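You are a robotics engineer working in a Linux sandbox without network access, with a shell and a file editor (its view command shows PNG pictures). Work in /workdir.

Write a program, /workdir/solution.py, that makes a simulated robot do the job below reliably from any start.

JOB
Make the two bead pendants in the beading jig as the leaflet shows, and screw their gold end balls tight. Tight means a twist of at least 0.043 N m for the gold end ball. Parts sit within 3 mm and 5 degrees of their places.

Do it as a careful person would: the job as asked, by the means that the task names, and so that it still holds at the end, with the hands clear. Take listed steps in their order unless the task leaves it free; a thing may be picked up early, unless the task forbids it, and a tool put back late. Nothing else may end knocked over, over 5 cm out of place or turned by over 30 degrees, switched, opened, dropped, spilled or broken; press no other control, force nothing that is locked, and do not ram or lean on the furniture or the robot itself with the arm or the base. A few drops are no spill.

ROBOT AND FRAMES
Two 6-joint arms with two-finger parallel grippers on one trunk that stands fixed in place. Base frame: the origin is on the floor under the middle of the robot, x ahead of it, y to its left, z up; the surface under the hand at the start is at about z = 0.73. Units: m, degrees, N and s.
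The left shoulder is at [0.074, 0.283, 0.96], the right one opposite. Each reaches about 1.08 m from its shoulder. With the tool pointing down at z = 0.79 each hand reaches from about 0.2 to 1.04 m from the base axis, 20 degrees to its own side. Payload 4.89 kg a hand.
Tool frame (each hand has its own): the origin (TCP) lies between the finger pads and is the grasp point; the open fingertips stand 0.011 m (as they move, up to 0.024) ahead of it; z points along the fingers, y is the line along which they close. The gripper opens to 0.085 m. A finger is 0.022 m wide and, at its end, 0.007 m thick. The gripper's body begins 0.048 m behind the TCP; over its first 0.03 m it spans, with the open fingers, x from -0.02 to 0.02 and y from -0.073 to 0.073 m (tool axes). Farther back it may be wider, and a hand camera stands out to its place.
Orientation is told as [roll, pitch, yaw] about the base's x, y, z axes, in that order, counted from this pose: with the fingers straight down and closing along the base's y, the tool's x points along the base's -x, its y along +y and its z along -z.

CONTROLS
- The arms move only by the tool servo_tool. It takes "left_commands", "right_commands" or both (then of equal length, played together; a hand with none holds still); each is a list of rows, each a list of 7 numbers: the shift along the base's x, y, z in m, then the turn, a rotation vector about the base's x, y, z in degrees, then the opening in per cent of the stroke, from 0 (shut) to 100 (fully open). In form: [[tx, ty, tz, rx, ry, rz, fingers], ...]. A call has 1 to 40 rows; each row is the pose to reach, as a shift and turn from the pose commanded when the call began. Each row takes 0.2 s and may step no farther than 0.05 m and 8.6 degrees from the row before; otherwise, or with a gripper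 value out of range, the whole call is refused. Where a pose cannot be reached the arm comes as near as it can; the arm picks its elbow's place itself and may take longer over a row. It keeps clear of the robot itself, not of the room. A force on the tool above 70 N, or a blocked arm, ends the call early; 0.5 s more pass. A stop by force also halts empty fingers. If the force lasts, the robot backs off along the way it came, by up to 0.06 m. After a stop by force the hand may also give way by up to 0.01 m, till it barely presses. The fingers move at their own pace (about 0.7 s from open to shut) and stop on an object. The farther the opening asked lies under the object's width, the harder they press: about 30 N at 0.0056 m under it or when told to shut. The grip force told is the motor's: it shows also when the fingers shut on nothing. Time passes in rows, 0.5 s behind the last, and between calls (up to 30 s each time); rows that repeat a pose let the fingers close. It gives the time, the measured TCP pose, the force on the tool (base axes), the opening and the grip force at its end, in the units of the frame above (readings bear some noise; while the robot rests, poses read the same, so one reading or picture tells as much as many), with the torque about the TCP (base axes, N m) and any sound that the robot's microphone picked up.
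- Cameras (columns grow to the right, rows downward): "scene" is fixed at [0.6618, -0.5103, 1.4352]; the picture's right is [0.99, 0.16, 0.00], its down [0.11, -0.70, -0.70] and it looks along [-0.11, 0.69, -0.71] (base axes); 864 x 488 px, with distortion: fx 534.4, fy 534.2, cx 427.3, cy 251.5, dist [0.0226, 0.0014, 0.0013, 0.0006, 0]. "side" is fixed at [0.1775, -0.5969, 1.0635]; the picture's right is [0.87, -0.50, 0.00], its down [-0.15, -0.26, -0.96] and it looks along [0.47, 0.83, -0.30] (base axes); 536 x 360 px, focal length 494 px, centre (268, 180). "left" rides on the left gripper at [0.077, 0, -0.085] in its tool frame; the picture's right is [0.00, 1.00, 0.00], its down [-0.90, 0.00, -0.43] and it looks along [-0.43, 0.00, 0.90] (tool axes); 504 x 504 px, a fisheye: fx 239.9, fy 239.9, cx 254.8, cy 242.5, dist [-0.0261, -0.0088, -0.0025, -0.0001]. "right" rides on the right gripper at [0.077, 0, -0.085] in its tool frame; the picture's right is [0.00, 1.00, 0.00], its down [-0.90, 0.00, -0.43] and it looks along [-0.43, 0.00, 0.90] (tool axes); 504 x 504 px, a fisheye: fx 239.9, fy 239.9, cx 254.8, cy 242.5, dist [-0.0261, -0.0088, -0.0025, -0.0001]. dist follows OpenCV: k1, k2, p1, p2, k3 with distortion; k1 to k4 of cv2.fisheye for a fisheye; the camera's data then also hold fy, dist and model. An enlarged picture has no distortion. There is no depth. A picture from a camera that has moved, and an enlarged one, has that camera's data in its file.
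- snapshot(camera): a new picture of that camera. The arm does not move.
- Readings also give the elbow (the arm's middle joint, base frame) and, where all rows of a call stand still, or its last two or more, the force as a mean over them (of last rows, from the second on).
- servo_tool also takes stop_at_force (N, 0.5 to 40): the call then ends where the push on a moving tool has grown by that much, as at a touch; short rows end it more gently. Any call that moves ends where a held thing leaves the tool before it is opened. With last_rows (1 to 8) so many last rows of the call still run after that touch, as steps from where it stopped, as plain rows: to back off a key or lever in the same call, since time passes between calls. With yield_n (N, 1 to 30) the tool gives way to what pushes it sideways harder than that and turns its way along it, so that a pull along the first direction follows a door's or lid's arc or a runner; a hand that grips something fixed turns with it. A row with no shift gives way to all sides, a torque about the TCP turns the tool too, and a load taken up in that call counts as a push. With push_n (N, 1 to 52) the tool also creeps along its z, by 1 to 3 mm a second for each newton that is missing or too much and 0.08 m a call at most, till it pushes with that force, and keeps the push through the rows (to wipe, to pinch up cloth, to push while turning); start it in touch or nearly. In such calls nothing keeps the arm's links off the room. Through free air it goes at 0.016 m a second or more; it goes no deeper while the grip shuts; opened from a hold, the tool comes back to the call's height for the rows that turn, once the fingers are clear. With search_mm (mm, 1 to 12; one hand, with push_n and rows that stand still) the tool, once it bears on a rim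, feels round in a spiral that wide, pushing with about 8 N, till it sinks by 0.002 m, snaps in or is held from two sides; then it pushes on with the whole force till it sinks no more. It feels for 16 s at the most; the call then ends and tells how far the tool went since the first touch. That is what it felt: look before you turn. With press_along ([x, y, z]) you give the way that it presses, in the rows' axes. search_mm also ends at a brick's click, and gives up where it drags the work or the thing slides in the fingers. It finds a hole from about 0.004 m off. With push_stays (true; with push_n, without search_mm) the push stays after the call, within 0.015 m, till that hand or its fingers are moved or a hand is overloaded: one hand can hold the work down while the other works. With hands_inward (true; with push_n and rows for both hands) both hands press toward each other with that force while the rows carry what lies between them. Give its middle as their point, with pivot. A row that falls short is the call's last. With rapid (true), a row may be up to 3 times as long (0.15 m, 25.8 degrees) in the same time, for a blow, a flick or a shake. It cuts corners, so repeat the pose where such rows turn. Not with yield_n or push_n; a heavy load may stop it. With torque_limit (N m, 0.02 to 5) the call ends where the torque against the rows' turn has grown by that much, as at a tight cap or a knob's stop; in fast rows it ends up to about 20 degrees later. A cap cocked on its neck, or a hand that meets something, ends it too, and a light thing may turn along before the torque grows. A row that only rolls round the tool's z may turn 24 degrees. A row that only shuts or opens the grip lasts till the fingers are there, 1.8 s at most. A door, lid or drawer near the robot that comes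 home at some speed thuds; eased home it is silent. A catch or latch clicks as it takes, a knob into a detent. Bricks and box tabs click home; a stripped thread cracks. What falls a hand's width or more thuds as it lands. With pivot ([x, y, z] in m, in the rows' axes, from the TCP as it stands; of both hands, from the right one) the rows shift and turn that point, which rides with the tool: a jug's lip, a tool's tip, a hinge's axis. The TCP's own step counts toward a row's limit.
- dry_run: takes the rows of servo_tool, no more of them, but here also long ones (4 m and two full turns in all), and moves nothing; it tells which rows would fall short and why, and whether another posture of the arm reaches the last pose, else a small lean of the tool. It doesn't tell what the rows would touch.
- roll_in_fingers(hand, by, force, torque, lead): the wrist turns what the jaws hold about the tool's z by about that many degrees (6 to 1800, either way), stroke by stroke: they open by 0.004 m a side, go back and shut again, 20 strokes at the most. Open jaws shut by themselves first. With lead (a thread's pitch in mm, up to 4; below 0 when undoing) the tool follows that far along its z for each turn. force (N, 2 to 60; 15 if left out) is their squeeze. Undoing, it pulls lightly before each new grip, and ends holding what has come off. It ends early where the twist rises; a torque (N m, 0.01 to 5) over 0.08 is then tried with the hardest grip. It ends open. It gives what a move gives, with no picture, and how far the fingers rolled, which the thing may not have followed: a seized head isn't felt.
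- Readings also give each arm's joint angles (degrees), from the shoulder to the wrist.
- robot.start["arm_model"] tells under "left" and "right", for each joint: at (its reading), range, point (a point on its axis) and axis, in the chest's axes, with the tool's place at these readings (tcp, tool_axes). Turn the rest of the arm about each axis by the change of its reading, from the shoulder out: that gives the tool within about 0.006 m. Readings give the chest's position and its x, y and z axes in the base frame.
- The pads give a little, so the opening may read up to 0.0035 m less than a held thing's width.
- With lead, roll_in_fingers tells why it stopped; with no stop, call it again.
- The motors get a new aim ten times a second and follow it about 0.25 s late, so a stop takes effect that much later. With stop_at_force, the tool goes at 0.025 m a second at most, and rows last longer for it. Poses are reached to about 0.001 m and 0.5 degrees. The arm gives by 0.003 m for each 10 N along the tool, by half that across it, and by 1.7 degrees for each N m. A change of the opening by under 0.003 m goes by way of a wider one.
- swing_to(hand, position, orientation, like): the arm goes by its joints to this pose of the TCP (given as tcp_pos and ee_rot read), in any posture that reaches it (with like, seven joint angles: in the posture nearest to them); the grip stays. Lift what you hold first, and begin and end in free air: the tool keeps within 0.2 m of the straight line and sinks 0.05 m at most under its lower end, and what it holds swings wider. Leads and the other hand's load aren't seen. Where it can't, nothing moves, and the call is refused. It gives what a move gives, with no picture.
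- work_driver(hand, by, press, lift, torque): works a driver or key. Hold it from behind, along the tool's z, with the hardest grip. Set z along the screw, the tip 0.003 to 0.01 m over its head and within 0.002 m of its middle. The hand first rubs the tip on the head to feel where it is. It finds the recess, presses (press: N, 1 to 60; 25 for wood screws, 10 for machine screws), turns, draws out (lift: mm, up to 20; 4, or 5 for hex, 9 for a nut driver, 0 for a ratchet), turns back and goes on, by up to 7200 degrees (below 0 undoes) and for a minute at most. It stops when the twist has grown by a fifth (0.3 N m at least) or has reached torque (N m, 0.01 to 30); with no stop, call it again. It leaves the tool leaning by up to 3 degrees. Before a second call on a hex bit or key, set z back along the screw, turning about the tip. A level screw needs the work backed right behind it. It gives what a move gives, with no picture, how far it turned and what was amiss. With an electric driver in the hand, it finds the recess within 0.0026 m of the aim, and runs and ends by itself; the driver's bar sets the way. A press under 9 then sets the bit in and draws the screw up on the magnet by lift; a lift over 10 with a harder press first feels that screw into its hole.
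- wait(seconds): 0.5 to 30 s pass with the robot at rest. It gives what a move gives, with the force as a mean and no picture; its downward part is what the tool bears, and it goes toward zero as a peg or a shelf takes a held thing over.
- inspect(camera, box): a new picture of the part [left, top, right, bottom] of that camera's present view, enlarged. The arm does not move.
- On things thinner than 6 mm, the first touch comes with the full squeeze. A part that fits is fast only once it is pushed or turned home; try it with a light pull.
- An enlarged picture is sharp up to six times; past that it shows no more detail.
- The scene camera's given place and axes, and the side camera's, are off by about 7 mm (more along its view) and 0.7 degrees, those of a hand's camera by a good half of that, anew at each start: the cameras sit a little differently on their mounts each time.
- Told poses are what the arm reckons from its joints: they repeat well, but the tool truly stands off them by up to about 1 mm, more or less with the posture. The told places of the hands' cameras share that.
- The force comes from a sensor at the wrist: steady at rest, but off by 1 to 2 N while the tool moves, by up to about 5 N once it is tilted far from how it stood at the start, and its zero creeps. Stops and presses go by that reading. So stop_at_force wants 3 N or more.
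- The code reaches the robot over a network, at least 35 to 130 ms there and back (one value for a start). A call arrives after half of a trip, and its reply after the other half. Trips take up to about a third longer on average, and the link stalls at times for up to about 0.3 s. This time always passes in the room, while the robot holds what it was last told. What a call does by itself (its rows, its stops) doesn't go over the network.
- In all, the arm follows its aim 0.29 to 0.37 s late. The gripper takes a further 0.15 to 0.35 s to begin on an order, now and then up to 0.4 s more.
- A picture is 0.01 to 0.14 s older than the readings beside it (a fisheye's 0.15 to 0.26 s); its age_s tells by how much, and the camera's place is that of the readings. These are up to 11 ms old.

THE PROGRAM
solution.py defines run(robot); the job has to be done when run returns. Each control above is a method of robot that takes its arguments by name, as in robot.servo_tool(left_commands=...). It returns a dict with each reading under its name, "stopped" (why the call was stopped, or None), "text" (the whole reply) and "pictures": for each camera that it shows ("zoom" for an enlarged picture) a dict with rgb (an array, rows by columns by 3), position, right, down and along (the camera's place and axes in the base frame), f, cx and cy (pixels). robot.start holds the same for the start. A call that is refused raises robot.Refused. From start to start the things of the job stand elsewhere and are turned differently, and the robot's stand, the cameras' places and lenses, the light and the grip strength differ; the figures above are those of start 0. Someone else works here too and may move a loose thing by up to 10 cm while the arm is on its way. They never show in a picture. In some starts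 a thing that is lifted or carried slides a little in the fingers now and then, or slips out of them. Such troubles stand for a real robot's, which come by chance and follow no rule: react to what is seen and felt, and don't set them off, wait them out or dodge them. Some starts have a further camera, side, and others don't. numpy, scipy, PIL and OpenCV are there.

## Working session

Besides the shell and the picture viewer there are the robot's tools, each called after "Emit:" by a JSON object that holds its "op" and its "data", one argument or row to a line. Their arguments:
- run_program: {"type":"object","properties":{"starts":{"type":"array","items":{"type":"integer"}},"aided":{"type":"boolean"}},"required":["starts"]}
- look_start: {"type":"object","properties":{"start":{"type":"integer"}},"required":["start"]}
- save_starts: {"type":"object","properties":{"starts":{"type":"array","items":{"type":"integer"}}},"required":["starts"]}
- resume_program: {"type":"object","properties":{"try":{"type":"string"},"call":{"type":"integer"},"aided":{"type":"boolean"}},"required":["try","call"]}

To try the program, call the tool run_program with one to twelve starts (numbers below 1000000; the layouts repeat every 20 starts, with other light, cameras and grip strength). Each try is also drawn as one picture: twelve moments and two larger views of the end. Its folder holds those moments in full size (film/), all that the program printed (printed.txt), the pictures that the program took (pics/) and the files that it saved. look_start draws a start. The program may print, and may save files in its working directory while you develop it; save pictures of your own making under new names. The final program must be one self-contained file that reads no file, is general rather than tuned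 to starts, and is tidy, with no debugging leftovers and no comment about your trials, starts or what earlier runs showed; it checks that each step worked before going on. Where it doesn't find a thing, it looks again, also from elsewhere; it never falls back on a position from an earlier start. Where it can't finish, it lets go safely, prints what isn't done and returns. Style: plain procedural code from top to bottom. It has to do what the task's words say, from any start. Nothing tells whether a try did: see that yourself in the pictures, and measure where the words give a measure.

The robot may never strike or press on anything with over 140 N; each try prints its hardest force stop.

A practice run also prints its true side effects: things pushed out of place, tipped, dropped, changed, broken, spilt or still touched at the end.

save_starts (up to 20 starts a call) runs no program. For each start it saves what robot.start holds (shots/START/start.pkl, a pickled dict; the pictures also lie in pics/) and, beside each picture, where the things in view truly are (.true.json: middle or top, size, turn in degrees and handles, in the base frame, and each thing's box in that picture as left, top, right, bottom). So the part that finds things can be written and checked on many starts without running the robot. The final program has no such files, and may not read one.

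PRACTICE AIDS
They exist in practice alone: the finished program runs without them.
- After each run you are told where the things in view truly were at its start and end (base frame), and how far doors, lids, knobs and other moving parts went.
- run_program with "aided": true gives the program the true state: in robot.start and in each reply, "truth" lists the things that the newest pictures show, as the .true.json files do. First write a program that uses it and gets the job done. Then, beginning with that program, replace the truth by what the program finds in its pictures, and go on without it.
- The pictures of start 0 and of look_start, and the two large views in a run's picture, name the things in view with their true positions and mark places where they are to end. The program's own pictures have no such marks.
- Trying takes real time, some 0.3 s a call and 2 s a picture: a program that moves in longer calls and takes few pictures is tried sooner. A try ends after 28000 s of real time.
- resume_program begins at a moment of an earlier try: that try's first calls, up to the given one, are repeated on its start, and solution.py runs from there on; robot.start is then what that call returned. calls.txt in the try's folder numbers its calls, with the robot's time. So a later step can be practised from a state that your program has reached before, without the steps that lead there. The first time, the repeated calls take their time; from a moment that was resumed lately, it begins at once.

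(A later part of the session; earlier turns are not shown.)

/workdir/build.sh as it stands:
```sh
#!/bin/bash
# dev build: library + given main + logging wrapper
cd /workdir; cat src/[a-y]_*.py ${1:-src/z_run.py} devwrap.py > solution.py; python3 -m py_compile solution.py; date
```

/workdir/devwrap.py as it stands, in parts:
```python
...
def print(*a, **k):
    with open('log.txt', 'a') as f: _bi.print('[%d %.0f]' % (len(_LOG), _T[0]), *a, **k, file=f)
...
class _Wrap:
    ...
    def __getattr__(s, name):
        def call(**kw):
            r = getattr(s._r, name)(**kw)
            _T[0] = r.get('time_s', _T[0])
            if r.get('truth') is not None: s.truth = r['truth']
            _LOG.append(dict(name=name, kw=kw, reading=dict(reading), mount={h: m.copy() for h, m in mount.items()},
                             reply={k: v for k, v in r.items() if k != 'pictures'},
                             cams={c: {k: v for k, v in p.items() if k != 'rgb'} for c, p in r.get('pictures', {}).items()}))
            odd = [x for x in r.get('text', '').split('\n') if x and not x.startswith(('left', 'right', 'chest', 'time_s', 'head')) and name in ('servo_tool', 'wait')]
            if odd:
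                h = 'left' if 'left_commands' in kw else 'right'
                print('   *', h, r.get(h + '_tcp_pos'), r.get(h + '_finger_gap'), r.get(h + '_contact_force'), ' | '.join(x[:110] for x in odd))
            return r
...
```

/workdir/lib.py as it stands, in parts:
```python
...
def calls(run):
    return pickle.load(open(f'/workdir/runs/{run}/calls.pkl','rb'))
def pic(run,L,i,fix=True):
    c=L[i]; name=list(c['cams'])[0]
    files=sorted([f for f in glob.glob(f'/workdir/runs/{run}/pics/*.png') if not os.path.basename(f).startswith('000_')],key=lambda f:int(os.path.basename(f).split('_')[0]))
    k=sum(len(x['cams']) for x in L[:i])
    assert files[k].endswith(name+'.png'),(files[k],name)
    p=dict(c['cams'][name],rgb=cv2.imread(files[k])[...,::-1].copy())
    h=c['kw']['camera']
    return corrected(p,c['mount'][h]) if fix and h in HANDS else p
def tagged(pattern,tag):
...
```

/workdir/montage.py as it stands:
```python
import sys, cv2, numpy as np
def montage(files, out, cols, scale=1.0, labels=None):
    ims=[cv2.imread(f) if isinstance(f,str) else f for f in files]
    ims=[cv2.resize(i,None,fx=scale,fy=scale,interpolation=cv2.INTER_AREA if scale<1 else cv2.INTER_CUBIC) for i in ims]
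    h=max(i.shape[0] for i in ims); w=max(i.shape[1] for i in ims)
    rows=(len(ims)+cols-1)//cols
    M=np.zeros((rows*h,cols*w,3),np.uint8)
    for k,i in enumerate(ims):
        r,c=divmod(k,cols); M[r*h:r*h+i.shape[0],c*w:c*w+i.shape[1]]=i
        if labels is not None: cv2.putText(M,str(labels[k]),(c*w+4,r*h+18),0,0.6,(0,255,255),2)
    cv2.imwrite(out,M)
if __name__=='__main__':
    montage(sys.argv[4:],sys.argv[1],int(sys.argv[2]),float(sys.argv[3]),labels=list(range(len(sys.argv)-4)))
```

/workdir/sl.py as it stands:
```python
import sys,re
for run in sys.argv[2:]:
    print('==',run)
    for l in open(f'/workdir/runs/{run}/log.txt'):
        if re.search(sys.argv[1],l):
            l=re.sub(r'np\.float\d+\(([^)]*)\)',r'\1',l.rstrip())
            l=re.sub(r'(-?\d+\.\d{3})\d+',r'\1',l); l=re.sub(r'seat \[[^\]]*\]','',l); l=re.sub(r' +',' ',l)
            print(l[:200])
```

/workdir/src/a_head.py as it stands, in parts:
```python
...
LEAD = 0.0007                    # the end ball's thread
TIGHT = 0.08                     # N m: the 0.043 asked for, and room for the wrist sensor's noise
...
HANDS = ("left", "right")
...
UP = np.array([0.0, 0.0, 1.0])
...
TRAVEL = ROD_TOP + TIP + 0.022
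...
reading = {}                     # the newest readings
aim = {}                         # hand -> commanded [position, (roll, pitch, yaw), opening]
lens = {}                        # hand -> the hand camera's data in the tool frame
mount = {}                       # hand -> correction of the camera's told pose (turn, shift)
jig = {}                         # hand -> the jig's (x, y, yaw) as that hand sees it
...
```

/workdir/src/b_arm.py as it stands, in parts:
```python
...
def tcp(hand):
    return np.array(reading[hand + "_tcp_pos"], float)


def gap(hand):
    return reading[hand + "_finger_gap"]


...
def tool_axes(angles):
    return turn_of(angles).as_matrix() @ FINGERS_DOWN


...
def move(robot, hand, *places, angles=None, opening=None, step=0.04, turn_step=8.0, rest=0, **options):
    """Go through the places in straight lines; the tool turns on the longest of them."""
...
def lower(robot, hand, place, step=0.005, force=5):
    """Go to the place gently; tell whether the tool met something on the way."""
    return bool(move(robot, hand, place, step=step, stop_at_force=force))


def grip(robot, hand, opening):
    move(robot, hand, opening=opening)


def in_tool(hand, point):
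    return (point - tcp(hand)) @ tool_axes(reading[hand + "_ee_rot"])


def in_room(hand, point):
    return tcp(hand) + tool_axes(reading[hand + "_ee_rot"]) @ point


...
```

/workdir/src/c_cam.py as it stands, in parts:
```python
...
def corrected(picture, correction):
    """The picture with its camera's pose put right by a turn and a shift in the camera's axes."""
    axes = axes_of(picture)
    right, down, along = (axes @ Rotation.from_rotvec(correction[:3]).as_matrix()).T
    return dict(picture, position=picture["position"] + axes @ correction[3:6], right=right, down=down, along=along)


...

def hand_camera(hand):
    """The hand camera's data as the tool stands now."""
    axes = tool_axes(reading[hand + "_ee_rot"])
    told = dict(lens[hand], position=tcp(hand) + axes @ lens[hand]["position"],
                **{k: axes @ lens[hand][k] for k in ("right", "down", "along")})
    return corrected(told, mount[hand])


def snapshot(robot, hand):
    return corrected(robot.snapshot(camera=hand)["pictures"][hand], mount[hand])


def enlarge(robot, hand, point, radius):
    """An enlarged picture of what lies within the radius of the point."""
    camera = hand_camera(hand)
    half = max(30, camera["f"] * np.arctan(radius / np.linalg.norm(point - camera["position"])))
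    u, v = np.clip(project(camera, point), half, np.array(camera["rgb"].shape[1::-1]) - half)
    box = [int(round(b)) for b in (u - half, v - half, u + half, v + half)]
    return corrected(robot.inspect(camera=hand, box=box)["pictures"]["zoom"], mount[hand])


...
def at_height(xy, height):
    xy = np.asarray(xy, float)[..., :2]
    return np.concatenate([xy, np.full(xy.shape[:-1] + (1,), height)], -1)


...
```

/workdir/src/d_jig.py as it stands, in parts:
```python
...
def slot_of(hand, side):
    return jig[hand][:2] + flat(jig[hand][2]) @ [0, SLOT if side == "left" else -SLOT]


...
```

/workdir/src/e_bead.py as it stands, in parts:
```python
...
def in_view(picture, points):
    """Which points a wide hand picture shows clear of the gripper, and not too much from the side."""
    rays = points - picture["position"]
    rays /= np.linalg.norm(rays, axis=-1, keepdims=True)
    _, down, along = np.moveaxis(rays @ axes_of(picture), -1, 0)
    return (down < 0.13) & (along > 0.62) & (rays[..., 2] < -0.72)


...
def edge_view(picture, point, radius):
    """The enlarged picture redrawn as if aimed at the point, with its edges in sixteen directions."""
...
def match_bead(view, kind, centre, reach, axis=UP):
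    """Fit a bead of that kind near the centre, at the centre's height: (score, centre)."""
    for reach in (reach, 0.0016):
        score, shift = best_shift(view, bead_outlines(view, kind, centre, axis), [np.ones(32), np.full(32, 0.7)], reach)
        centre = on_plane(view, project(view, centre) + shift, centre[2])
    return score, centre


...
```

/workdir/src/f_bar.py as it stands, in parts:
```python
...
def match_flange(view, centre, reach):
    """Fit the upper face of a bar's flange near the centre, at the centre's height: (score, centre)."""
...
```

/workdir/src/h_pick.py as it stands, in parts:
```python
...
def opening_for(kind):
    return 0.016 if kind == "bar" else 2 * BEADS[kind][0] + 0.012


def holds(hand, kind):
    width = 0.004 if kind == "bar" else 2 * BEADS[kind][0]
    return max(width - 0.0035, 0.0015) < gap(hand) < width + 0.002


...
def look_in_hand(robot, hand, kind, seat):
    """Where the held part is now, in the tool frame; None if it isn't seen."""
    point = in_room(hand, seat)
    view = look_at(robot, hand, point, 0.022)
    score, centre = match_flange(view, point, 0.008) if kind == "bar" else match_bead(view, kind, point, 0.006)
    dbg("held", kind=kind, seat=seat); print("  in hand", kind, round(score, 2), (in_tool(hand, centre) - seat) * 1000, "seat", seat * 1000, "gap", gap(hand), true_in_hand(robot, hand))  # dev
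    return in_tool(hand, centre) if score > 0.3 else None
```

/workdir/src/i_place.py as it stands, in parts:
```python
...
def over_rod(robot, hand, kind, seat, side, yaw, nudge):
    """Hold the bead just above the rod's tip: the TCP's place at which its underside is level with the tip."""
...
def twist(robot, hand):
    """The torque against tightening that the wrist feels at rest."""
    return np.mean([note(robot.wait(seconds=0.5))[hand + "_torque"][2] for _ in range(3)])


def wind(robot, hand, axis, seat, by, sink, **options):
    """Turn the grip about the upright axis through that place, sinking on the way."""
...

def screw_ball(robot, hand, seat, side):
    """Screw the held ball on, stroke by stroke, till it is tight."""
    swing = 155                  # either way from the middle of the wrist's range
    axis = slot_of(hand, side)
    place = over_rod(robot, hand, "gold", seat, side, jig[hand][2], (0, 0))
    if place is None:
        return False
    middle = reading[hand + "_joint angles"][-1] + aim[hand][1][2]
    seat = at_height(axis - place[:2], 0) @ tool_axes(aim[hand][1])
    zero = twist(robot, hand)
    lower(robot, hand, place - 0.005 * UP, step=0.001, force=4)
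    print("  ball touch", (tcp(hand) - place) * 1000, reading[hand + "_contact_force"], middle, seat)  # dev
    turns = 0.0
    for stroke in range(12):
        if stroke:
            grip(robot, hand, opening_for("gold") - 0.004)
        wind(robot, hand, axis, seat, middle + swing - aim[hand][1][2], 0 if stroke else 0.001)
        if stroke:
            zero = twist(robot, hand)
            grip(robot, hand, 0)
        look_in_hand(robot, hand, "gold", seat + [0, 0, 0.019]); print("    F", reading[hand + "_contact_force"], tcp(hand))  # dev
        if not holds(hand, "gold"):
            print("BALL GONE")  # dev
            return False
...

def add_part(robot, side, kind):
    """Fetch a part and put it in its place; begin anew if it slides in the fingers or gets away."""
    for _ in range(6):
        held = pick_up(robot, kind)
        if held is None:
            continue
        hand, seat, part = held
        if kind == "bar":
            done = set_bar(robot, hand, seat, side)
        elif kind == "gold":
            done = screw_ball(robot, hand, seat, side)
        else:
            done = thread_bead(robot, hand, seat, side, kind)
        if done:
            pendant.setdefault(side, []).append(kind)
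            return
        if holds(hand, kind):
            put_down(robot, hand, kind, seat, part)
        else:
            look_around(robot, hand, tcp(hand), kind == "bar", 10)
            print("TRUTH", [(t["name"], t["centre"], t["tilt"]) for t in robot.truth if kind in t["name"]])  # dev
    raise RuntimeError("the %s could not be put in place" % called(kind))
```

View /workdir/runs/013_start24/film.png

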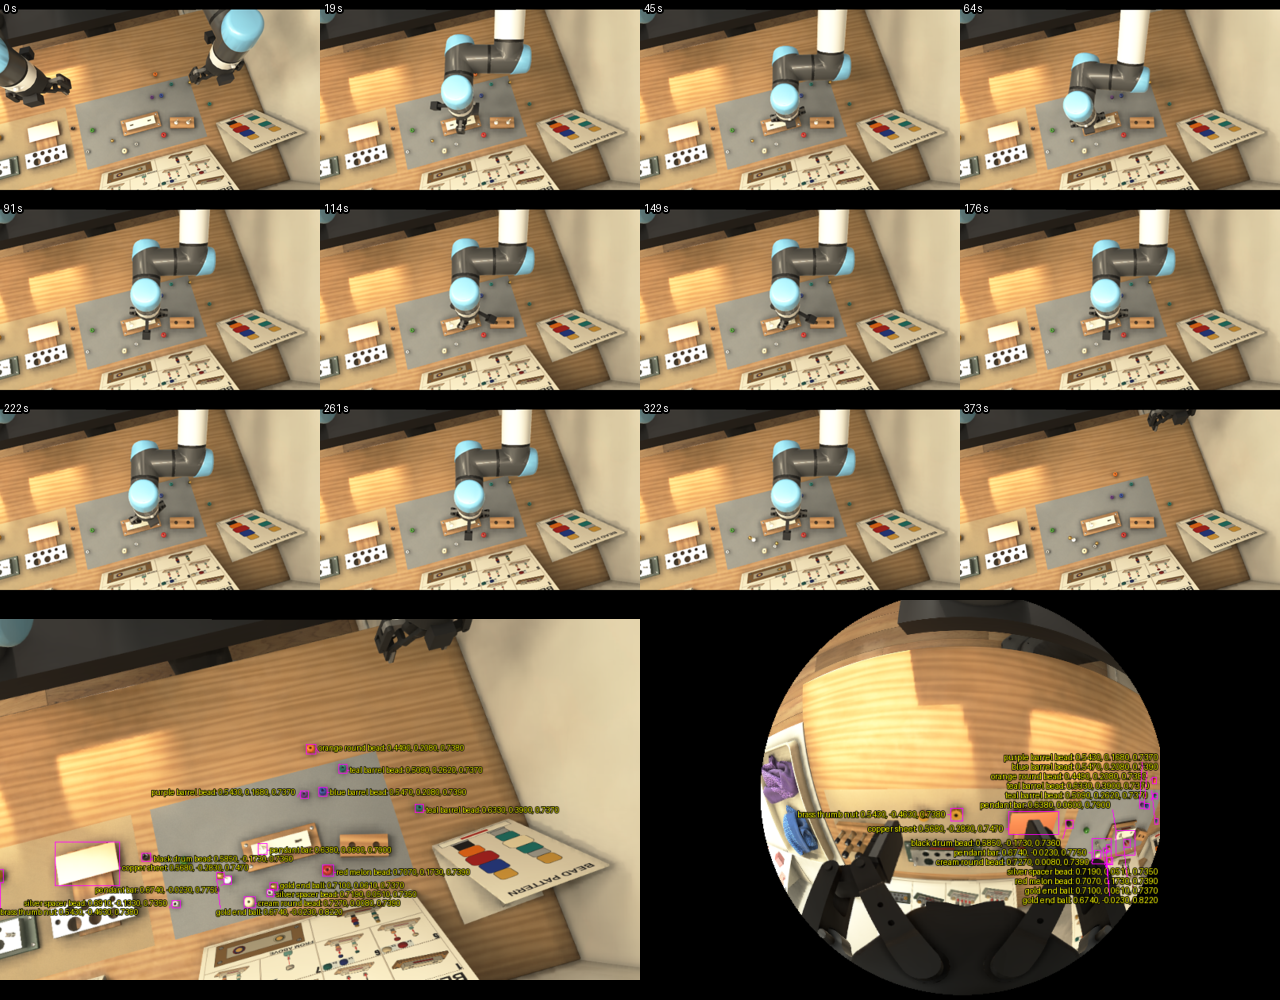

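```bash
cd /workdir && cat > t.py <<'EOF'
from lib import *
for run in ['013_start24','013_start20','013_start21','013_start23']:
    L=calls(run); print(run, 'mount',np.degrees(L[-1]['mount']['left'][:3]),L[-1]['mount']['left'][3:]*1000)
    n=0
    for i,c in enumerate(L):
        for t,k in c.get('dbg',[]):
            if t!='held': continue
            n+=1
            if n>9: continue
            reading.update(c['reading']); p=pic(run,L,i,False); h='left'
            ax=tool_axes(reading[h+'_ee_rot'])
            pc=pic(run,L,i); point=in_room(h,k['seat']); v=edge_view(pc,point,0.022)
            T=min([t for t in c['reply']['truth']],key=lambda t:np.linalg.norm(t['centre']-point))
            tr=np.array(T['centre'])
            if k['kind']=='bar': tr=tr+[0,0,-0.045+0.018]; s,cc=match_flange(v,at_height(point,tr[2]),0.008)
            else: s,cc=match_bead(v,k['kind'],at_height(point,tr[2]),0.006)
            print(k['kind'],reading[h+'_ee_rot'],tcp(h),'cam',in_tool(h,p['position'])*1000,p['right']@ax,'seen',in_tool(h,cc)*1000,'true',in_tool(h,tr)*1000, round(p['f']),p['cx'],p['cy'])
EOF
python3 t.py; python3 sl.py 'calibrate|stroke|more' 013_start20 013_start24| head -40
```

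```text
013_start24 mount [ 0.2451 -0.5715 -0.1566] [ 1.4359  6.1273 -6.5252]
bar [0.0, 0.1, -13.9] [0.6855 0.2805 0.8133] cam [ 77.5851   1.13   -83.5647] [-0.0009  1.      0.0018] seen [-0.2187  1.1996 57.2997] true [-0.7055 -0.3652 57.2989] 1880 262.0 215.9
bar [-0.1, 0.0, -0.1] [0.6377 0.1333 0.8417] cam [ 76.8023   1.1204 -83.4021] [-0.0003  1.      0.0012] seen [-1.1139  1.6045 57.6973] true [-0.3005 -0.1988 57.7004] 1880 262.0 215.9
bar [0.0, 0.0, -14.5] [0.6738 0.2345 0.8125] cam [ 77.2348   1.0969 -83.6   ] [-0.0002  1.      0.0006] seen [-0.3881  1.3998 56.5   ] true [-0.3188 -0.434  56.5   ] 1880 262.0 211.6
bar [0.0, 0.2, -0.3] [0.6378 0.0617 0.8404] cam [ 76.8996   1.0989 -83.7321] [0.0004 1.     0.0001] seen [-0.6079  1.7997 56.3982] true [-0.3953  0.301  56.399 ] 1880 262.0 211.6
gold [0.1, -0.2, 0.3] [ 0.6746 -0.029   0.756 ] cam [ 76.9046   1.1501 -83.5671] [-0.0011  1.      0.0008] seen [ 0.0698  1.5999 19.0027] true [-0.3337 -0.0353 19.0012] 1463 266.8 24.4
gold [0.0, 0.2, -0.3] [0.6379 0.1332 0.8692] cam [ 76.8999   1.2989 -83.5321] [0.0002 1.     0.0012] seen [-0.1655  1.8022 19.1995] true [-0.1681 -0.1995 19.1995] 1463 266.8 24.4
gold [0.2, 0.1, 161.3] [0.6387 0.136  0.8597] cam [ 76.3835  -0.9151 -83.4705] [-0.0011  1.0001 -0.0016] seen [ 0.7919 -0.1785 17.7009] true [ 1.5211  0.4686 17.7044] 1480 243.8 22.2
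gold [0.0, -0.1, 161.2] [0.6389 0.136  0.8585] cam [ 76.1558  -0.834  -83.833 ] [-0.0007  1.0001 -0.0013] seen [-0.65   -0.1818 17.5012] true [ 0.1252 -0.0322 17.4998] 1480 243.8 22.2
gold [0.4, 0.0, 161.2] [0.6392 0.136  0.8582] cam [ 76.1066  -1.1345 -83.61  ] [ 0.0004  1.     -0.0012] seen [-1.123  -0.3831 18.1978] true [-0.1893 -0.0626 18.2   ] 1480 243.8 22.2
013_start20 mount [-0.1138 -0.1486 -0.2854] [-3.7153 -1.1312 -3.6488]
bar [0.1, -0.2, 21.6] [0.5842 0.2483 0.8128] cam [ 77.7935  -0.1288 -83.4724] [-0.0002  0.9999 -0.0012] seen [ 0.1886  0.2001 56.8001] true [-1.3649 -1.0407 56.8034] 1849 202.3 129.0
bar [-0.2, 0.1, 0.0] [0.6373 0.1326 0.8409] cam [ 77.9461  -0.992  -83.6611] [ 0.0003  1.     -0.0013] seen [-0.0447 -0.396  56.9017] true [-0.7993 -0.4014 56.9004] 1849 202.3 129.0
bar [0.2, -0.1, 22.2] [0.5673 0.2928 0.8128] cam [ 77.9274  -0.4645 -83.7383] [ 0.0005  1.     -0.0019] seen [ 0.3988  0.0038 56.7997] true [-0.6245 -0.2776 56.8006] 1849 202.3 136.4
bar [0.0, 0.0, 0.3] [0.638  0.0609 0.8402] cam [ 77.6057  -0.8937 -83.8   ] [-0.0002  1.      0.0001] seen [ 0.3964 -0.5945 56.2   ] true [-0.9953 -0.9052 56.2   ] 1849 202.3 136.4
gold [0.0, 0.0, -0.2] [0.5474 0.1184 0.756 ] cam [ 77.3988  -0.4702 -83.6   ] [-0.0003  1.      0.    ] seen [ 0.3876 -0.2057 19.    ] true [-1.6014 -0.3944 19.    ] 1421 202.0 -56.1
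gold [0.0, 0.0, -0.2] [0.6373 0.1326 0.8694] cam [ 77.5988  -0.4709 -83.6   ] [-0.0004  1.     -0.0002] seen [-0.1146 -0.195  19.4   ] true [-1.7021 -0.5941 19.4   ] 1421 202.0 -56.1
gold [0.5, 0.1, 161.2] [0.6368 0.1343 0.8595] cam [ 76.2022   1.0352 -83.5613] [ 0.0003  1.     -0.0008] seen [ 1.6249  1.3663 18.5155] true [ 1.5226  0.6824 18.5093] 1421 202.0 -56.1
gold [0.4, 0.0, 161.1] [0.6372 0.1343 0.8585] cam [ 76.2186   1.2313 -83.7934] [-0.0005  1.      0.0009] seen [ 1.3779  1.1712 17.5086] true [ 1.178   0.8486 17.5064] 1421 202.0 -56.1
gold [0.3, 0.0, 161.0] [0.6373 0.134  0.8581] cam [ 76.1577   1.0786 -83.6955] [ 0.0007  1.     -0.0004] seen [ 1.1359  1.3734 18.1074] true [ 0.9874  0.6228 18.1035] 1421 202.0 -56.1
013_start21 mount [-0.3028 -0.0377 -0.0694] [ 2.2867  0.5572 -6.9393]
bar [0.0, 0.0, -12.5] [0.6836 0.3373 0.8131] cam [ 76.4034  -0.9595 -83.9   ] [-0.0009  1.     -0.0015] seen [ 0.7565 -0.6    57.1   ] true [ 0.7373  0.5535 57.1   ] 1880 270.1 179.5
bar [0.0, 0.3, -0.2] [0.6386 0.1315 0.8415] cam [ 76.9371  -1.067  -83.8983] [-0.0001  1.     -0.002 ] seen [ 1.6592 -0.196  56.5095] true [ 0.3059  0.4979 56.5024] 1880 270.1 179.5
bar [0.0, -0.1, -12.8] [0.6725 0.2907 0.8131] cam [ 76.4156  -1.0891 -83.5335] [-0.0013  0.9999 -0.0019] seen [ 0.5382 -0.7986 57.0991] true [-0.3215  0.4033 57.1006] 1880 270.1 179.5
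bar [0.2, 0.1, -0.1] [0.638  0.0599 0.8411] cam [ 76.6439  -0.8422 -83.4698] [-0.0018  1.     -0.0014] seen [ 0.9901 -0.1962 57.1015] true [-0.0995 -0.0993 57.0999] 1880 270.1 179.5
gold [0.2, 0.2, -0.1] [0.5914 0.1525 0.7561] cam [ 76.6905  -1.0411 -83.737 ] [-0.0016  1.     -0.0017] seen [ 0.2285 -0.7953 19.0983] true [-0.6658  0.4344 19.0994] 1473 270.3 -19.9
gold [0.2, 0.2, -0.2] [0.6372 0.1318 0.8691] cam [ 76.7877  -1.0754 -83.5367] [-0.0002  1.     -0.0014] seen [ 0.7182 -0.7917 19.1   ] true [-0.866   0.1361 19.0977] 1473 270.3 -19.9
gold [0.4, -0.2, 161.1] [0.6373 0.1341 0.8596] cam [ 77.0649   1.1579 -83.6635] [-0.0018  1.      0.001 ] seen [ 2.4225  1.2215 18.6006] true [ 2.0296  0.3602 18.596 ] 1468 280.3 -9.3
gold [0.1, -0.1, 161.0] [0.6371 0.1342 0.8586] cam [ 77.247    0.9957 -83.7333] [-0.001   1.      0.0009] seen [ 2.9086  1.0151 17.5967] true [ 0.9468 -0.1346 17.5982] 1468 280.3 -9.3
gold [0.1, 0.0, 160.9] [0.6365 0.1335 0.8582] cam [ 77.6125   0.5734 -83.6991] [-0.0019  1.0001  0.0008] seen [ 2.9145  0.6235 18.2011] true [ 1.581  -0.0501 18.1999] 1468 280.3 -9.3
013_start23 mount [0.411  0.221  0.1107] [-2.9491  0.5702  0.2276]
bar [-0.1, -0.1, 35.0] [0.5579 0.2665 0.8128] cam [ 77.378   -0.676  -83.7341] [0.001  1.     0.0007] seen [ 0.5688 -0.602  56.8002] true [-0.2696  0.4514 56.7999] 1796 219.1 147.3
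bar [0.0, 0.1, 0.2] [0.6384 0.132  0.841 ] cam [ 76.8492  -0.7323 -83.666 ] [ 0.0013  1.     -0.0011] seen [-0.1141 -0.1962 56.9999] true [ 0.3005  0.0014 57.0006] 1796 219.1 147.3
bar [0.1, 0.1, 34.9] [0.5849 0.2274 0.8129] cam [ 77.4558  -0.9117 -83.8667] [ 0.0012  1.     -0.0001] seen [ 0.0846 -0.8002 56.8989] true [-0.5246  0.3356 56.8998] 1796 219.1 147.3
bar [0.0, 0.0, 0.2] [0.6381 0.0603 0.8407] cam [ 76.9027  -0.6316 -84.    ] [-0.0001  1.      0.0003] seen [-0.3712 -0.3962 56.7   ] true [-0.8989 -0.3031 56.7   ] 1796 219.1 147.3
gold [0.0, 0.0, 0.2] [ 0.6909 -0.0117  0.7555] cam [ 76.803   -0.7319 -83.9   ] [-0.0001  1.      0.0001] seen [ 0.8628 -0.803  18.5   ] true [-0.099  -0.3003 18.5   ] 1374 213.0 -37.8
gold [0.0, 0.0, 0.2] [0.6384 0.132  0.8686] cam [ 76.8037  -0.9319 -84.    ] [0.     1.     0.0001] seen [ 0.6152 -1.0009 18.6   ] true [ 0.4     0.0014 18.6   ] 1374 213.0 -37.8
gold [-0.1, 0.0, 160.9] [0.6375 0.1319 0.859 ] cam [ 77.3654   0.7898 -83.9015] [-0.0003  1.      0.0001] seen [ 1.599   0.7757 17.9987] true [ 0.4398 -0.2267 18.0004] 1379 225.5 -31.6
gold [0.1, -0.2, 160.7] [0.6377 0.1322 0.8581] cam [ 77.1035   0.5911 -84.0687] [0.0012 1.     0.0003] seen [ 1.8347  0.5689 17.0947] true [ 0.4089  0.0598 17.0988] 1379 225.5 -31.6
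gold [0.1, 0.0, 160.8] [0.6379 0.1322 0.8578] cam [ 77.2354   0.5695 -83.6991] [0.0004 1.     0.0005] seen [ 1.104   0.5842 17.801 ] true [ 0.1602  0.1249 17.8002] 1379 225.5 -31.6
== 013_start20
[13 18] calibrate left 0.948 [0.637 0.096 0.104] [-0.113 -0.148 -0.285] [-3.715 -1.131 -3.648] 0.191
[89 106] stroke 0 0.81 0.0 0.033 [0.637 0.133 0.859 ] [1.0, -0.3, 0.0] 0.013
[100 124] stroke 1 1.61 0.013 -0.006 [0.638 0.134 0.858] [0.0, 0.0, 0.0] 0.012
[111 143] stroke 2 2.42 0.006 0.0 [0.637 0.134 0.857] [-0.1, 0.6, 0.6] 0.013
[122 163] stroke 3 3.22 0.036 -0.006 [0.637 0.133 0.856] [0.4, -0.3, 0.2] 0.012
[126 167] more 0.0
[137 184] stroke 4 4.03 -0.01 0.006 [0.637 0.133 0.856] [0.2, 0.0, -0.1] 0.013
[148 203] stroke 5 4.83 -0.003 0.013 [0.638 0.133 0.855] [0.4, 0.4, 0.7] 0.012
[159 220] stroke 6 5.64 -0.016 0.02 [0.638 0.134 0.855] [-0.1, 0.9, 0.0] 0.013
[170 236] stroke 7 6.02 0.01 -0.003 [0.637 0.134 0.855 ] [0.6, 0.4, 0.1] 0.013
[181 249] stroke 8 6.09 -0.073 0.003 [0.637 0.135 0.855 ] [-0.7, -0.3, 0.0] 0.012
[192 261] stroke 9 6.15 -0.076 0.006 [0.638 0.135 0.855] [-1.9, -0.5, 0.2] 0.012
[203 273] stroke 10 6.23 -0.096 0.013 [0.638 0.136 0.855] [-1.3, -0.1, -0.4] 0.012
[214 285] stroke 11 6.3 -0.056 0.0 [0.638 0.137 0.855] [-1.7, -1.0, -0.5] 0.012
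[241 329] stroke 0 0.81 -0.033 0.026 [0.637 0.134 0.854] [-0.2, 0.5, 0.5] 0.012
== 013_start24
[13 19] calibrate left 0.945 [ 0.637 0.097 -0.113] [ 0.245 -0.571 -0.156] [ 1.435 6.127 -6.525] 0.193
[77 100] stroke 0 0.81 -0.003 0.03 [0.637 0.134 0.859] [0.7, -0.5, 2.5] 0.012
[88 117] stroke 1 1.61 -0.016 0.016 [0.637 0.134 0.858] [0.6, -0.8, 0.0] 0.013
[99 135] stroke 2 2.42 0.010 0.016 [0.637 0.135 0.857] [0.7, -0.8, 0.0] 0.013
[110 152] stroke 3 3.22 0.006 0.016 [0.636 0.134 0.857 ] [1.3, -0.7, 0.0] 0.012
[121 170] stroke 4 4.03 0.013 0.006 [0.636 0.135 0.856] [1.3, -0.7, -0.5] 0.013
[132 187] stroke 5 4.83 0.01 0.013 [0.636 0.135 0.855] [1.6, -1.1, -0.3] 0.012
[143 204] stroke 6 5.64 0.016 0.003 [0.637 0.135 0.854] [1.4, -0.6, -0.4] 0.013
[154 220] stroke 7 6.07 -0.076 0.006 [0.639 0.132 0.855] [0.3, 0.2, -0.4] 0.013
[165 233] stroke 8 6.14 -0.08 0.01 [0.639 0.136 0.855] [-0.8, -0.8, 0.0] 0.013
[176 245] stroke 9 6.2 -0.083 0.013 [0.639 0.136 0.855 ] [-0.5, -0.5, -0.4] 0.013
[187 256] stroke 10 6.25 -0.05 0.01 [0.64 0.137 0.855] [-0.8, -1.1, -0.1] 0.013
[198 268] stroke 11 6.31 -0.08 0.013 [0.639 0.139 0.855] [-0.5, -1.2, -0.3] 0.013
[225 312] stroke 0 0.81 -0.006 0.01 [0.636 0.136 0.853] [0.2, -0.1, -0.8] 0.012
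```

```bash
cd /workdir && cat > t.py <<'EOF'
from lib import *
L=calls('013_start24')
for i in (62,63,64,65,66,150,151,152): 
    c=L[i]; print(i,c['name'],{k:v for k,v in c['reply'].items() if k not in('truth','text') and not k.startswith('right')})
print(L[151]['reply']['text']); print(L[150]['reply']['text'])
for i in range(0,60):
    c=L[i]
    for n,p in c['cams'].items():
        reading.update(c['reading']); h='left'; ax=tool_axes(reading[h+'_ee_rot'])
        print(i,n,tcp(h),reading[h+'_ee_rot'],(p['position']-in_room(h,np.array([0.077,0,-0.0836])))*1000,p['along']@ax,p.get('age_s'))
EOF
python3 t.py
```

```text
62 inspect {'stopped': None, '6.10 times; it has an f, cx and cy of its own': ''}
63 servo_tool {'stopped': None, 'time_s': 79.3, 'left_tcp_pos': [0.6747, -0.0291, 0.7761], 'left_ee_rot': [0.1, -0.2, 0.3], 'left_contact_force': [0.5, -0.3, -0.8], 'left_torque': [0.04, 0.06, 0.01], 'left_finger_gap': 0.0137, 'left_grasp_force': 25.7, 'left_joint angles': [26.1, 49.5, 0.0, 74.3, 123.9, 90.2, 26.3], 'left_elbow': [0.347, 0.2721, 1.236], "left joints allow a turn about the tool's z of": [200.0, -150.0], 'chest position': [0.0001, 0.0001, 0.9599], 'chest axes': [[1.0, 0.0, 0.0], [0.0, 1.0, 0.0], [0.0, 0.0, 1.0]]}
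64 servo_tool {'stopped': None, 'time_s': 82.2, 'left_tcp_pos': [0.6379, 0.1332, 0.8692], 'left_ee_rot': [0.0, 0.2, -0.3], 'left_contact_force': [0.2, -0.4, -0.4], 'left_mean force': [0.29, -0.3, -0.2], 'left_torque': [0.06, 0.04, 0.03], 'left_finger_gap': 0.0137, 'left_grasp_force': 26.6, 'left_joint angles': [14.4, 29.2, 0.0, 94.9, 123.9, 89.9, 14.1], 'left_elbow': [0.2589, 0.3621, 1.3309], "left joints allow a turn about the tool's z of": [190.0, -160.0], 'chest position': [0.0001, 0.0001, 0.9599], 'chest axes': [[1.0, 0.0, 0.0], [0.0, 1.0, 0.0], [0.0, 0.0, 1.0]]}
65 inspect {'stopped': None, '6.10 times; it has an f, cx and cy of its own': ''}
66 servo_tool {'stopped': None, 'time_s': 83.5, 'left_tcp_pos': [0.6374, 0.1311, 0.8642], 'left_ee_rot': [0.0, 0.2, -0.3], 'left_contact_force': [0.4, 0.0, 0.1], 'left_torque': [-0.01, 0.04, 0.03], 'left_finger_gap': 0.0137, 'left_grasp_force': 26.1, 'left_joint angles': [14.6, 29.6, 0.0, 95.1, 124.5, 89.9, 14.3], 'left_elbow': [0.2609, 0.3601, 1.329], "left joints allow a turn about the tool's z of": [190.0, -160.0], 'chest position': [0.0001, 0.0001, 0.9599], 'chest axes': [[1.0, 0.0, 0.0], [0.0, 1.0, 0.0], [0.0, 0.0, 1.0]]}
150 servo_tool {'stopped': 'stopped in row 10 (left hand): the torque grew by the amount asked; the commanded pose is now the measured one', 'time_s': 216.8, 'left_tcp_pos': [0.6392, 0.1322, 0.8552], 'left_ee_rot': [0.1, -0.1, 12.7], 'left_contact_force': [-0.2, 0.0, -0.1], 'left_torque': [0.04, 0.02, -0.06], 'left_finger_gap': 0.0137, 'left_grasp_force': 26.2, 'left_joint angles': [14.5, 30.4, 0.0, 95.5, 125.9, 90.2, 27.2], 'left_elbow': [0.2659, 0.3589, 1.3271], "left joints allow a turn about the tool's z of": [200.0, -140.0], 'chest position': [0.0001, 0.0001, 0.9599], 'chest axes': [[1.0, 0.0, 0.0],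 [0.0, 1.0, 0.0], [0.0, 0.0, 1.0]], 'stopped in row 10 (left hand)': 'the torque grew by the amount asked; the commanded pose is now the measured one'}
151 wait {'stopped': None, 'time_s': 217.8, 'left_tcp_pos': [0.6392, 0.1322, 0.8552], 'left_ee_rot': [0.1, -0.1, 13.2], 'left_contact_force': [0.5, 0.2, -0.3], 'left_mean force': [0.18, 0.24, -0.2], 'left_torque': [0.02, 0.12, -0.07], 'left_finger_gap': 0.0137, 'left_grasp_force': 25.5, 'left_joint angles': [14.5, 30.4, 0.0, 95.5, 126.0, 90.2, 27.7], 'left_elbow': [0.2659, 0.3589, 1.3271], 'chest position': [0.0001, 0.0001, 0.9599], 'chest axes': [[1.0, 0.0, 0.0], [0.0, 1.0, 0.0], [0.0, 0.0, 1.0]]}
152 wait {'stopped': None, 'time_s': 218.9, 'left_tcp_pos': [0.6392, 0.1322, 0.8552], 'left_ee_rot': [0.1, -0.1, 13.2], 'left_contact_force': [0.3, 0.5, -0.2], 'left_mean force': [0.26, 0.22, -0.3], 'left_torque': [-0.04, 0.09, -0.07], 'left_finger_gap': 0.0137, 'left_grasp_force': 25.5, 'left_joint angles': [14.5, 30.4, 0.0, 95.5, 126.0, 90.2, 27.7], 'left_elbow': [0.2659, 0.3589, 1.3271], 'chest position': [0.0001, 0.0001, 0.9599], 'chest axes': [[1.0, 0.0, 0.0], [0.0, 1.0, 0.0], [0.0, 0.0, 1.0]]}
time_s: 217.8
left_tcp_pos: [0.6392, 0.1322, 0.8552]
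left_ee_rot: [0.1, -0.1, 13.2]
left_contact_force: [0.5, 0.2, -0.3]
left_mean force: [0.18, 0.24, -0.2]
left_torque: [0.02, 0.12, -0.07]
left_finger_gap: 0.0137
left_grasp_force: 25.5
left_joint angles: [14.5, 30.4, 0.0, 95.5, 126.0, 90.2, 27.7]
left_elbow: [0.2659, 0.3589, 1.3271]
right_tcp_pos: [0.3996, -0.4499, 1.0002]
right_ee_rot: [0.0, 0.0, -0.1]
right_contact_force: [0.5, -0.8, -0.3]
right_mean force: [0.27, -0.77, -0.46]
right_torque: [0.12, 0.07, -0.01]
right_finger_gap: 0.085
right_grasp_force: 0.1
right_joint angles: [-28.2, -22.5, 0.0, 128.8, 106.4, 90.0, -28.1]
right_elbow: [-0.0802, -0.337, 1.3531]
chest position: [0.0001, 0.0001, 0.9599]
chest axes: [[1.0, 0.0, 0.0], [0.0, 1.0, 0.0], [0.0, 0.0, 1.0]]
time_s: 216.8
left_tcp_pos: [0.6392, 0.1322, 0.8552]
left_ee_rot: [0.1, -0.1, 12.7]
left_contact_force: [-0.2, 0.0, -0.1]
left_torque: [0.04, 0.02, -0.06]
left_finger_gap: 0.0137
left_grasp_force: 26.2
left_joint angles: [14.5, 30.4, 0.0, 95.5, 125.9, 90.2, 27.2]
left_elbow: [0.2659, 0.3589, 1.3271]
right_tcp_pos: [0.3996, -0.4499, 1.0002]
right_ee_rot: [0.0, 0.0, -0.1]
right_contact_force: [0.3, -0.5, -0.6]
right_torque: [0.08, 0.04, 0.0]
right_finger_gap: 0.085
right_grasp_force: 0.1
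right_joint angles: [-28.2, -22.5, 0.0, 128.8, 106.4, 90.0, -28.1]
right_elbow: [-0.0802, -0.337, 1.3531]
left joints allow a turn about the tool's z of: [200.0, -140.0]
chest position: [0.0001, 0.0001, 0.9599]
chest axes: [[1.0, 0.0, 0.0], [0.0, 1.0, 0.0], [0.0, 0.0, 1.0]]
stopped in row 10 (left hand): the torque grew by the amount asked; the commanded pose is now the measured one
2 left [0.6398 0.1198 0.9798] [0.0, 0.0, 0.0] [-0.   1.7  0. ] [-0.4301 -0.0008  0.9027] 0.183
4 zoom [0.6544 0.0979 0.96  ] [0.0, 0.0, 0.0] [ 0.   1.5 -0.1] [-0.43   -0.001   0.9028] 0.184
6 zoom [0.6335 0.078  0.8847] [0.2, -0.1, -70.0] [-0.1404  0.9065  0.135 ] [-0.4299 -0.0004  0.9029] 0.2
8 zoom [0.624  0.053  0.8852] [0.0, -0.2, -0.2] [-0.5091  1.1302  0.0693] [-0.4296 -0.0003  0.903 ] 0.186
10 zoom [0.6241 0.1435 0.8855] [0.0, -0.2, -0.2] [-0.1091  1.1302 -0.2307] [-0.4295  0.      0.9031] 0.178
12 zoom [0.6345 0.1178 0.8854] [0.0, 0.0, 70.1] [-0.2908  1.0022 -0.1   ] [-0.4292  0.0005  0.9033] 0.207
14 left [0.6681 0.2573 0.9599] [-0.2, 0.0, 0.1] [-0.1996  0.8426  0.1005] [-0.4286 -0.0004  0.9035] 0.203
15 zoom [0.6681 0.2573 0.9599] [-0.2, 0.0, 0.1] [-0.1996  0.7426  0.2005] [-0.4287 -0.0002  0.9035] 0.194
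16 zoom [0.6681 0.2573 0.9599] [-0.2, 0.0, 0.1] [-0.1996  0.8426  0.1005] [-0.4287 -0.0002  0.9035] 0.192
17 zoom [0.6681 0.2573 0.9599] [-0.2, 0.0, 0.1] [-0.1996  0.8426  0.1005] [-0.4286 -0.0002  0.9035] 0.18
18 zoom [0.6681 0.2573 0.9599] [-0.2, 0.0, 0.1] [-0.1996  0.8426  0.1005] [-0.4286 -0.0002  0.9035] 0.187
19 zoom [0.6681 0.2573 0.9599] [-0.2, 0.0, 0.1] [-0.1996  0.8426  0.1005] [-0.4286 -0.0002  0.9035] 0.194
20 zoom [0.6681 0.2573 0.9599] [-0.2, 0.0, 0.1] [-0.1996  0.8426  0.1005] [-0.4286 -0.0002  0.9035] 0.188
21 zoom [0.6681 0.2573 0.9599] [-0.2, 0.0, 0.1] [-0.1996  0.8426  0.1005] [-0.4287 -0.0002  0.9035] 0.192
22 zoom [0.6681 0.2573 0.9599] [-0.2, 0.0, 0.1] [-0.1996  0.8426  0.1005] [-0.4286 -0.0002  0.9035] 0.209
23 zoom [0.6681 0.2573 0.9599] [-0.2, 0.0, 0.1] [-0.1996  0.8426  0.1005] [-0.4287 -0.0002  0.9035] 0.193
24 zoom [0.6681 0.2573 0.9599] [-0.2, 0.0, 0.1] [-0.1996  0.8426  0.1005] [-0.4286 -0.0002  0.9035] 0.21
25 zoom [0.6681 0.2573 0.9599] [-0.2, 0.0, 0.1] [-0.1996  0.8426  0.1005] [-0.4286 -0.0002  0.9035] 0.207
26 zoom [0.6681 0.2573 0.9599] [-0.2, 0.0, 0.1] [-0.1996  0.8426  0.1005] [-0.4286 -0.0002  0.9035] 0.191
28 zoom [0.6847 0.2807 0.8809] [0.0, 0.1, -14.0] [-0.1289  1.0073  0.1657] [-0.4296 -0.0011  0.9031] 0.19
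32 zoom [0.6855 0.2805 0.8133] [0.0, 0.1, -13.9] [-0.2966  1.2375 -0.0343] [-0.4294 -0.0021  0.9032] 0.207
35 zoom [0.6377 0.1333 0.8417] [-0.1, 0.0, -0.1] [ 0.1996  1.1197 -0.1999] [-0.4292 -0.0011  0.9032] 0.195
40 zoom [0.6372 0.1311 0.8808] [-0.1, 0.0, -0.1] [-0.1004  1.2197  0.1001] [-0.4294 -0.001   0.9031] 0.186
42 zoom [0.6732 0.2335 0.8808] [0.0, 0.0, -14.5] [ 0.0474  1.2207 -0.2   ] [-0.4299 -0.0008  0.9029] 0.195
46 zoom [0.6738 0.2345 0.8125] [0.0, 0.0, -14.5] [0.0474 1.1207 0.    ] [-0.4293 -0.0006  0.9031] 0.182
49 zoom [0.6378 0.0617 0.8404] [0.0, 0.2, -0.3] [0.1067 1.0984 0.1317] [-0.429   0.0001  0.9034] 0.184
54 zoom [0.637  0.0597 0.8803] [0.1, 0.2, -0.3] [-0.1926  0.8443  0.2319] [-0.429  -0.0001  0.9033] 0.192
56 zoom [ 0.6726 -0.0303  0.8806] [0.1, -0.2, 0.2] [-0.1096  1.2157  0.4694] [-0.429  -0.0002  0.9033] 0.208
58 zoom [ 0.6741 -0.0288  0.796 ] [0.1, -0.2, 0.3] [ 0.0895  1.0506 -0.1306] [-0.429  -0.0012  0.9034] 0.191
```

```bash
cd /workdir && python3 sl.py 'ball touch|stroke|GONE|STEP|bar stop' 013_start21 013_start23 | cut -c1-110 | head -50; python3 - <<'EOF'
def sub(f,a,b):
    s=open(f).read(); assert s.count(a)==1,(f,a,s.count(a)); open(f,'w').write(s.replace(a,b))
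sub('src/c_cam.py','''def hand_camera(hand):
    """The hand camera's data as the tool stands now."""
    axes = tool_axes(reading[hand + "_ee_rot"])
    told = dict(lens[hand], position=tcp(hand) + axes @ lens[hand]["position"],
                **{k: axes @ lens[hand][k] for k in ("right", "down", "along")})
    return corrected(told, mount[hand])


def snapshot(robot, hand):
    return corrected(robot.snapshot(camera=hand)["pictures"][hand], mount[hand])
''','''def from_hand(hand, picture):
    """A hand camera's picture, placed by the tool's pose and the camera's measured mount."""
    return corrected(dict(picture, position=in_room(hand, lens[hand]["position"])), mount[hand])


def snapshot(robot, hand):
    return from_hand(hand, robot.snapshot(camera=hand)["pictures"][hand])
''')
sub('src/c_cam.py','''    camera = hand_camera(hand)
''','''    axes = tool_axes(reading[hand + "_ee_rot"])
    camera = from_hand(hand, dict(lens[hand], **{k: axes @ lens[hand][k] for k in ("right", "down", "along")}))
''')
sub('src/c_cam.py','return corrected(robot.inspect(camera=hand, box=box)["pictures"]["zoom"], mount[hand])','return from_hand(hand, robot.inspect(camera=hand, box=box)["pictures"]["zoom"])')
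sub('lib.py',"    return corrected(p,c['mount'][h]) if fix and h in HANDS else p","""    if not (fix and h in HANDS): return p
    reading.update(c['reading'])
    if 'lens' in c: p['position']=in_room(h,c['lens'][h])
    return corrected(p,c['mount'][h])""")
sub('devwrap.py',"reading=dict(reading),","reading=dict(reading), lens={h: l['position'] for h, l in lens.items()},")
s=open('src/i_place.py').read()
i=s.index('def screw_ball'); j=s.index('def add_part')
s=s[:i]+'''def tighten(robot, hand, axis, seat, zero):
    """Turn on in small steps, feeling the twist after each; tell whether the ball got tight."""
    for step in range(20):
        wind(robot, hand, axis, seat, -6, 0)
        felt = twist(robot, hand) - zero
        print("    more", round(felt, 3), reading[hand + "_ee_rot"], reading[hand + "_contact_force"])  # dev
        if felt >= TIGHT:
            return True
        if step >= 7 and felt < 0.025:
            break
    return False


def screw_ball(robot, hand, seat, side):
    """Screw the held ball on, stroke by stroke, till it is tight."""
    swing = 155                  # either way from the middle of the wrist's range
    axis = slot_of(hand, side)
    place = over_rod(robot, hand, "gold", seat, side, jig[hand][2], (0, 0))
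    if place is None:
        return False
    first = reading[hand + "_joint angles"][-1] + aim[hand][1][2] + swing
    seat = at_height(axis - place[:2], 0) @ tool_axes(aim[hand][1])
    lower(robot, hand, place - 0.005 * UP, step=0.001, force=4)
    print("  ball touch", (tcp(hand) - place) * 1000, reading[hand + "_contact_force"], first, seat * 1000)  # dev
    wind(robot, hand, axis, seat, first - aim[hand][1][2], 0.001)
    turns, tight = 0.0, False
    for stroke in range(12):
        stopped = wind(robot, hand, axis, seat, -2 * swing, LEAD * 2 * swing / 360, torque_limit=0.05)
        turns += (first - aim[hand][1][2]) / 360
        print("  stroke", stroke, round(turns, 2), reading[hand + "_torque"], tcp(hand), reading[hand + "_contact_force"], gap(hand))  # dev
        grip(robot, hand, opening_for("gold") - 0.004)
        seat = seat * [0, 1, 0]
        wind(robot, hand, axis, seat, first - aim[hand][1][2], 0)
        zero = twist(robot, hand) if stopped or turns > 4.5 else None
        grip(robot, hand, 0)
        look_in_hand(robot, hand, "gold", seat + [0, 0, 0.018]); print("    F", reading[hand + "_contact_force"], tcp(hand))  # dev
        if not holds(hand, "gold"):
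            print("BALL GONE")  # dev
            break
        if stopped and tighten(robot, hand, axis, seat, zero):
            tight = True
            break
    grip(robot, hand, opening_for("gold"))
    move(robot, hand, at_height(aim[hand][0], TRAVEL))
    return tight


'''+s[j:]
s=s.replace("zero = twist(robot, hand) if stopped or turns > 4.5 else None","zero = twist(robot, hand) if stopped else None")
s=s.replace("""    for stroke in range(12):
        stopped = wind(robot, hand, axis, seat, -2 * swing, LEAD * 2 * swing / 360, torque_limit=0.05)""","""    for stroke in range(12):
        by = aim[hand][1][2] - (first - 2 * swing)
        stopped = wind(robot, hand, axis, seat, -by, LEAD * by / 360, torque_limit=0.05)""")
open('src/i_place.py','w').write(s)
EOF
./build.sh
```

```text
== 013_start21
[144 87] STEP ('left', 'bar')
[155 107] bar stop [-0.179 0.128 -0.302] [-0.2, -0.5, 1.2]
[158 109] STEP ('right', 'bar')
[169 126] bar stop [-0.446 -0.269 -0.3 ] [0.5, -0.3, 0.7]
[172 128] STEP ('left', 'gold')
[188 149] ball touch [ 0.110 -0.464 -0.798] [-0.1, -0.6, 1.3] 14.400 [ 0.000 -0.000 -0. ]
[194 159] stroke 0 0.81 0.016 0.003 [0.638 0.133 0.859] [0.1, -0.7, 0.1] 0.012
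[205 177] stroke 1 1.61 -0.003 0.006 [0.638 0.133 0.858] [0.5, -0.3, 0.0] 0.013
[216 194] stroke 2 2.42 0.013 0.01 [0.638 0.133 0.857] [0.7, -0.3, -0.1] 0.012
[227 212] stroke 3 3.22 0.01 0.01 [0.638 0.133 0.857] [0.6, -0.2, 0.2] 0.013
[238 229] stroke 4 4.03 0.003 0.01 [0.638 0.133 0.856] [0.2, -0.1, 0.2] 0.013
[249 246] stroke 5 4.83 0.003 0.006 [0.638 0.133 0.856] [0.6, -0.5, 0.4] 0.012
[260 264] stroke 6 5.64 0.003 0.006 [0.638 0.133 0.855] [0.8, -0.7, 0.3] 0.013
[271 279] stroke 7 6.04 0.0 0.006 [0.638 0.134 0.855 ] [-0.1, -0.4, 0.2] 0.012
[282 291] stroke 8 6.1 -0.083 0.003 [0.637 0.135 0.855] [-0.2, -0.3, 0.2] 0.013
[293 302] stroke 9 6.16 -0.043 -0.003 [0.637 0.136 0.855] [-0.7, -1.3, 0.1] 0.013
[304 314] stroke 10 6.22 -0.08 -0.003 [0.638 0.137 0.855] [-1.2, -1.0, -0.1] 0.013
[315 325] stroke 11 6.27 -0.096 0.006 [0.638 0.139 0.855] [-0.9, -1.4, -0.3] 0.013
[336 357] ball touch [-0.167 0.031 -5.597] [0.3, 0.3, 0.5] 14.575 [ 0.001 -0.001 -0. ]
[342 366] stroke 0 0.81 0.0 0.01 [0.638 0.132 0.854] [0.5, -0.2, 0.1] 0.013
[349 376] BALL GONE
== 013_start23
[27 26] STEP ('left', 'bar')
[38 46] bar stop [ 0.300 0.059 -0.198] [-0.3, -0.1, 1.2]
[41 49] STEP ('right', 'bar')
[52 66] bar stop [ 0.181 -0.238 0.100] [-0.3, -0.6, 1.0]
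[55 69] STEP ('left', 'gold')
[71 90] ball touch [ 0.373 -0.246 -0.8 ] [-0.4, -0.3, 0.7] 14.772 [ 0.000 -0.001 0. ]
[77 101] stroke 0 0.81 -0.006 0.006 [0.639 0.132 0.858] [-0.6, -0.3, 0.4] 0.013
[88 119] stroke 1 1.61 0.006 0.0 [0.638 0.132 0.857] [-0.6, -0.1, -0.1] 0.012
[99 136] stroke 2 2.42 0.01 -0.013 [0.638 0.132 0.857] [-1.3, 0.0, 0.0] 0.013
[110 153] stroke 3 3.22 0.01 -0.003 [0.638 0.132 0.856] [-0.9, -0.2, 0.0] 0.012
[121 170] stroke 4 4.03 0.006 -0.01 [0.638 0.132 0.855] [-0.9, -0.1, 0.3] 0.013
[132 188] stroke 5 4.83 0.02 -0.013 [0.639 0.132 0.855 ] [-0.6, -0.2, -0.2] 0.013
[143 205] stroke 6 5.64 -0.006 -0.01 [0.638 0.132 0.854] [-0.8, -0.2, 0.2] 0.013
[154 221] stroke 7 6.08 -0.090 -0.003 [0.638 0.134 0.854] [0.1, -0.8, 0.3] 0.013
[165 234] stroke 8 6.16 -0.093 -0.016 [0.636 0.133 0.854] [-1.5, -0.4, -0.1] 0.013
[176 246] stroke 9 6.24 -0.083 -0.023 [0.637 0.134 0.854] [-1.6, -0.8, 0.3] 0.013
[187 258] stroke 10 6.32 -0.086 -0.02 [0.638 0.135 0.854] [-1.3, -0.5, -0.1] 0.012
[198 270] stroke 11 6.41 -0.063 -0.016 [0.638 0.136 0.854] [-1.7, -1.0, 0.2] 0.012
[219 304] ball touch [ 0.179 -0.240 -4.598] [-0.6, -0.2, 0.5] 14.747 [-0.000 -0.000 -0. ]
[225 314] stroke 0 0.81 -0.013 -0.023 [0.638 0.133 0.855] [-0.8, -0.2, 0.2] 0.012
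[232 324] BALL GONE
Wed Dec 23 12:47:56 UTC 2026
```

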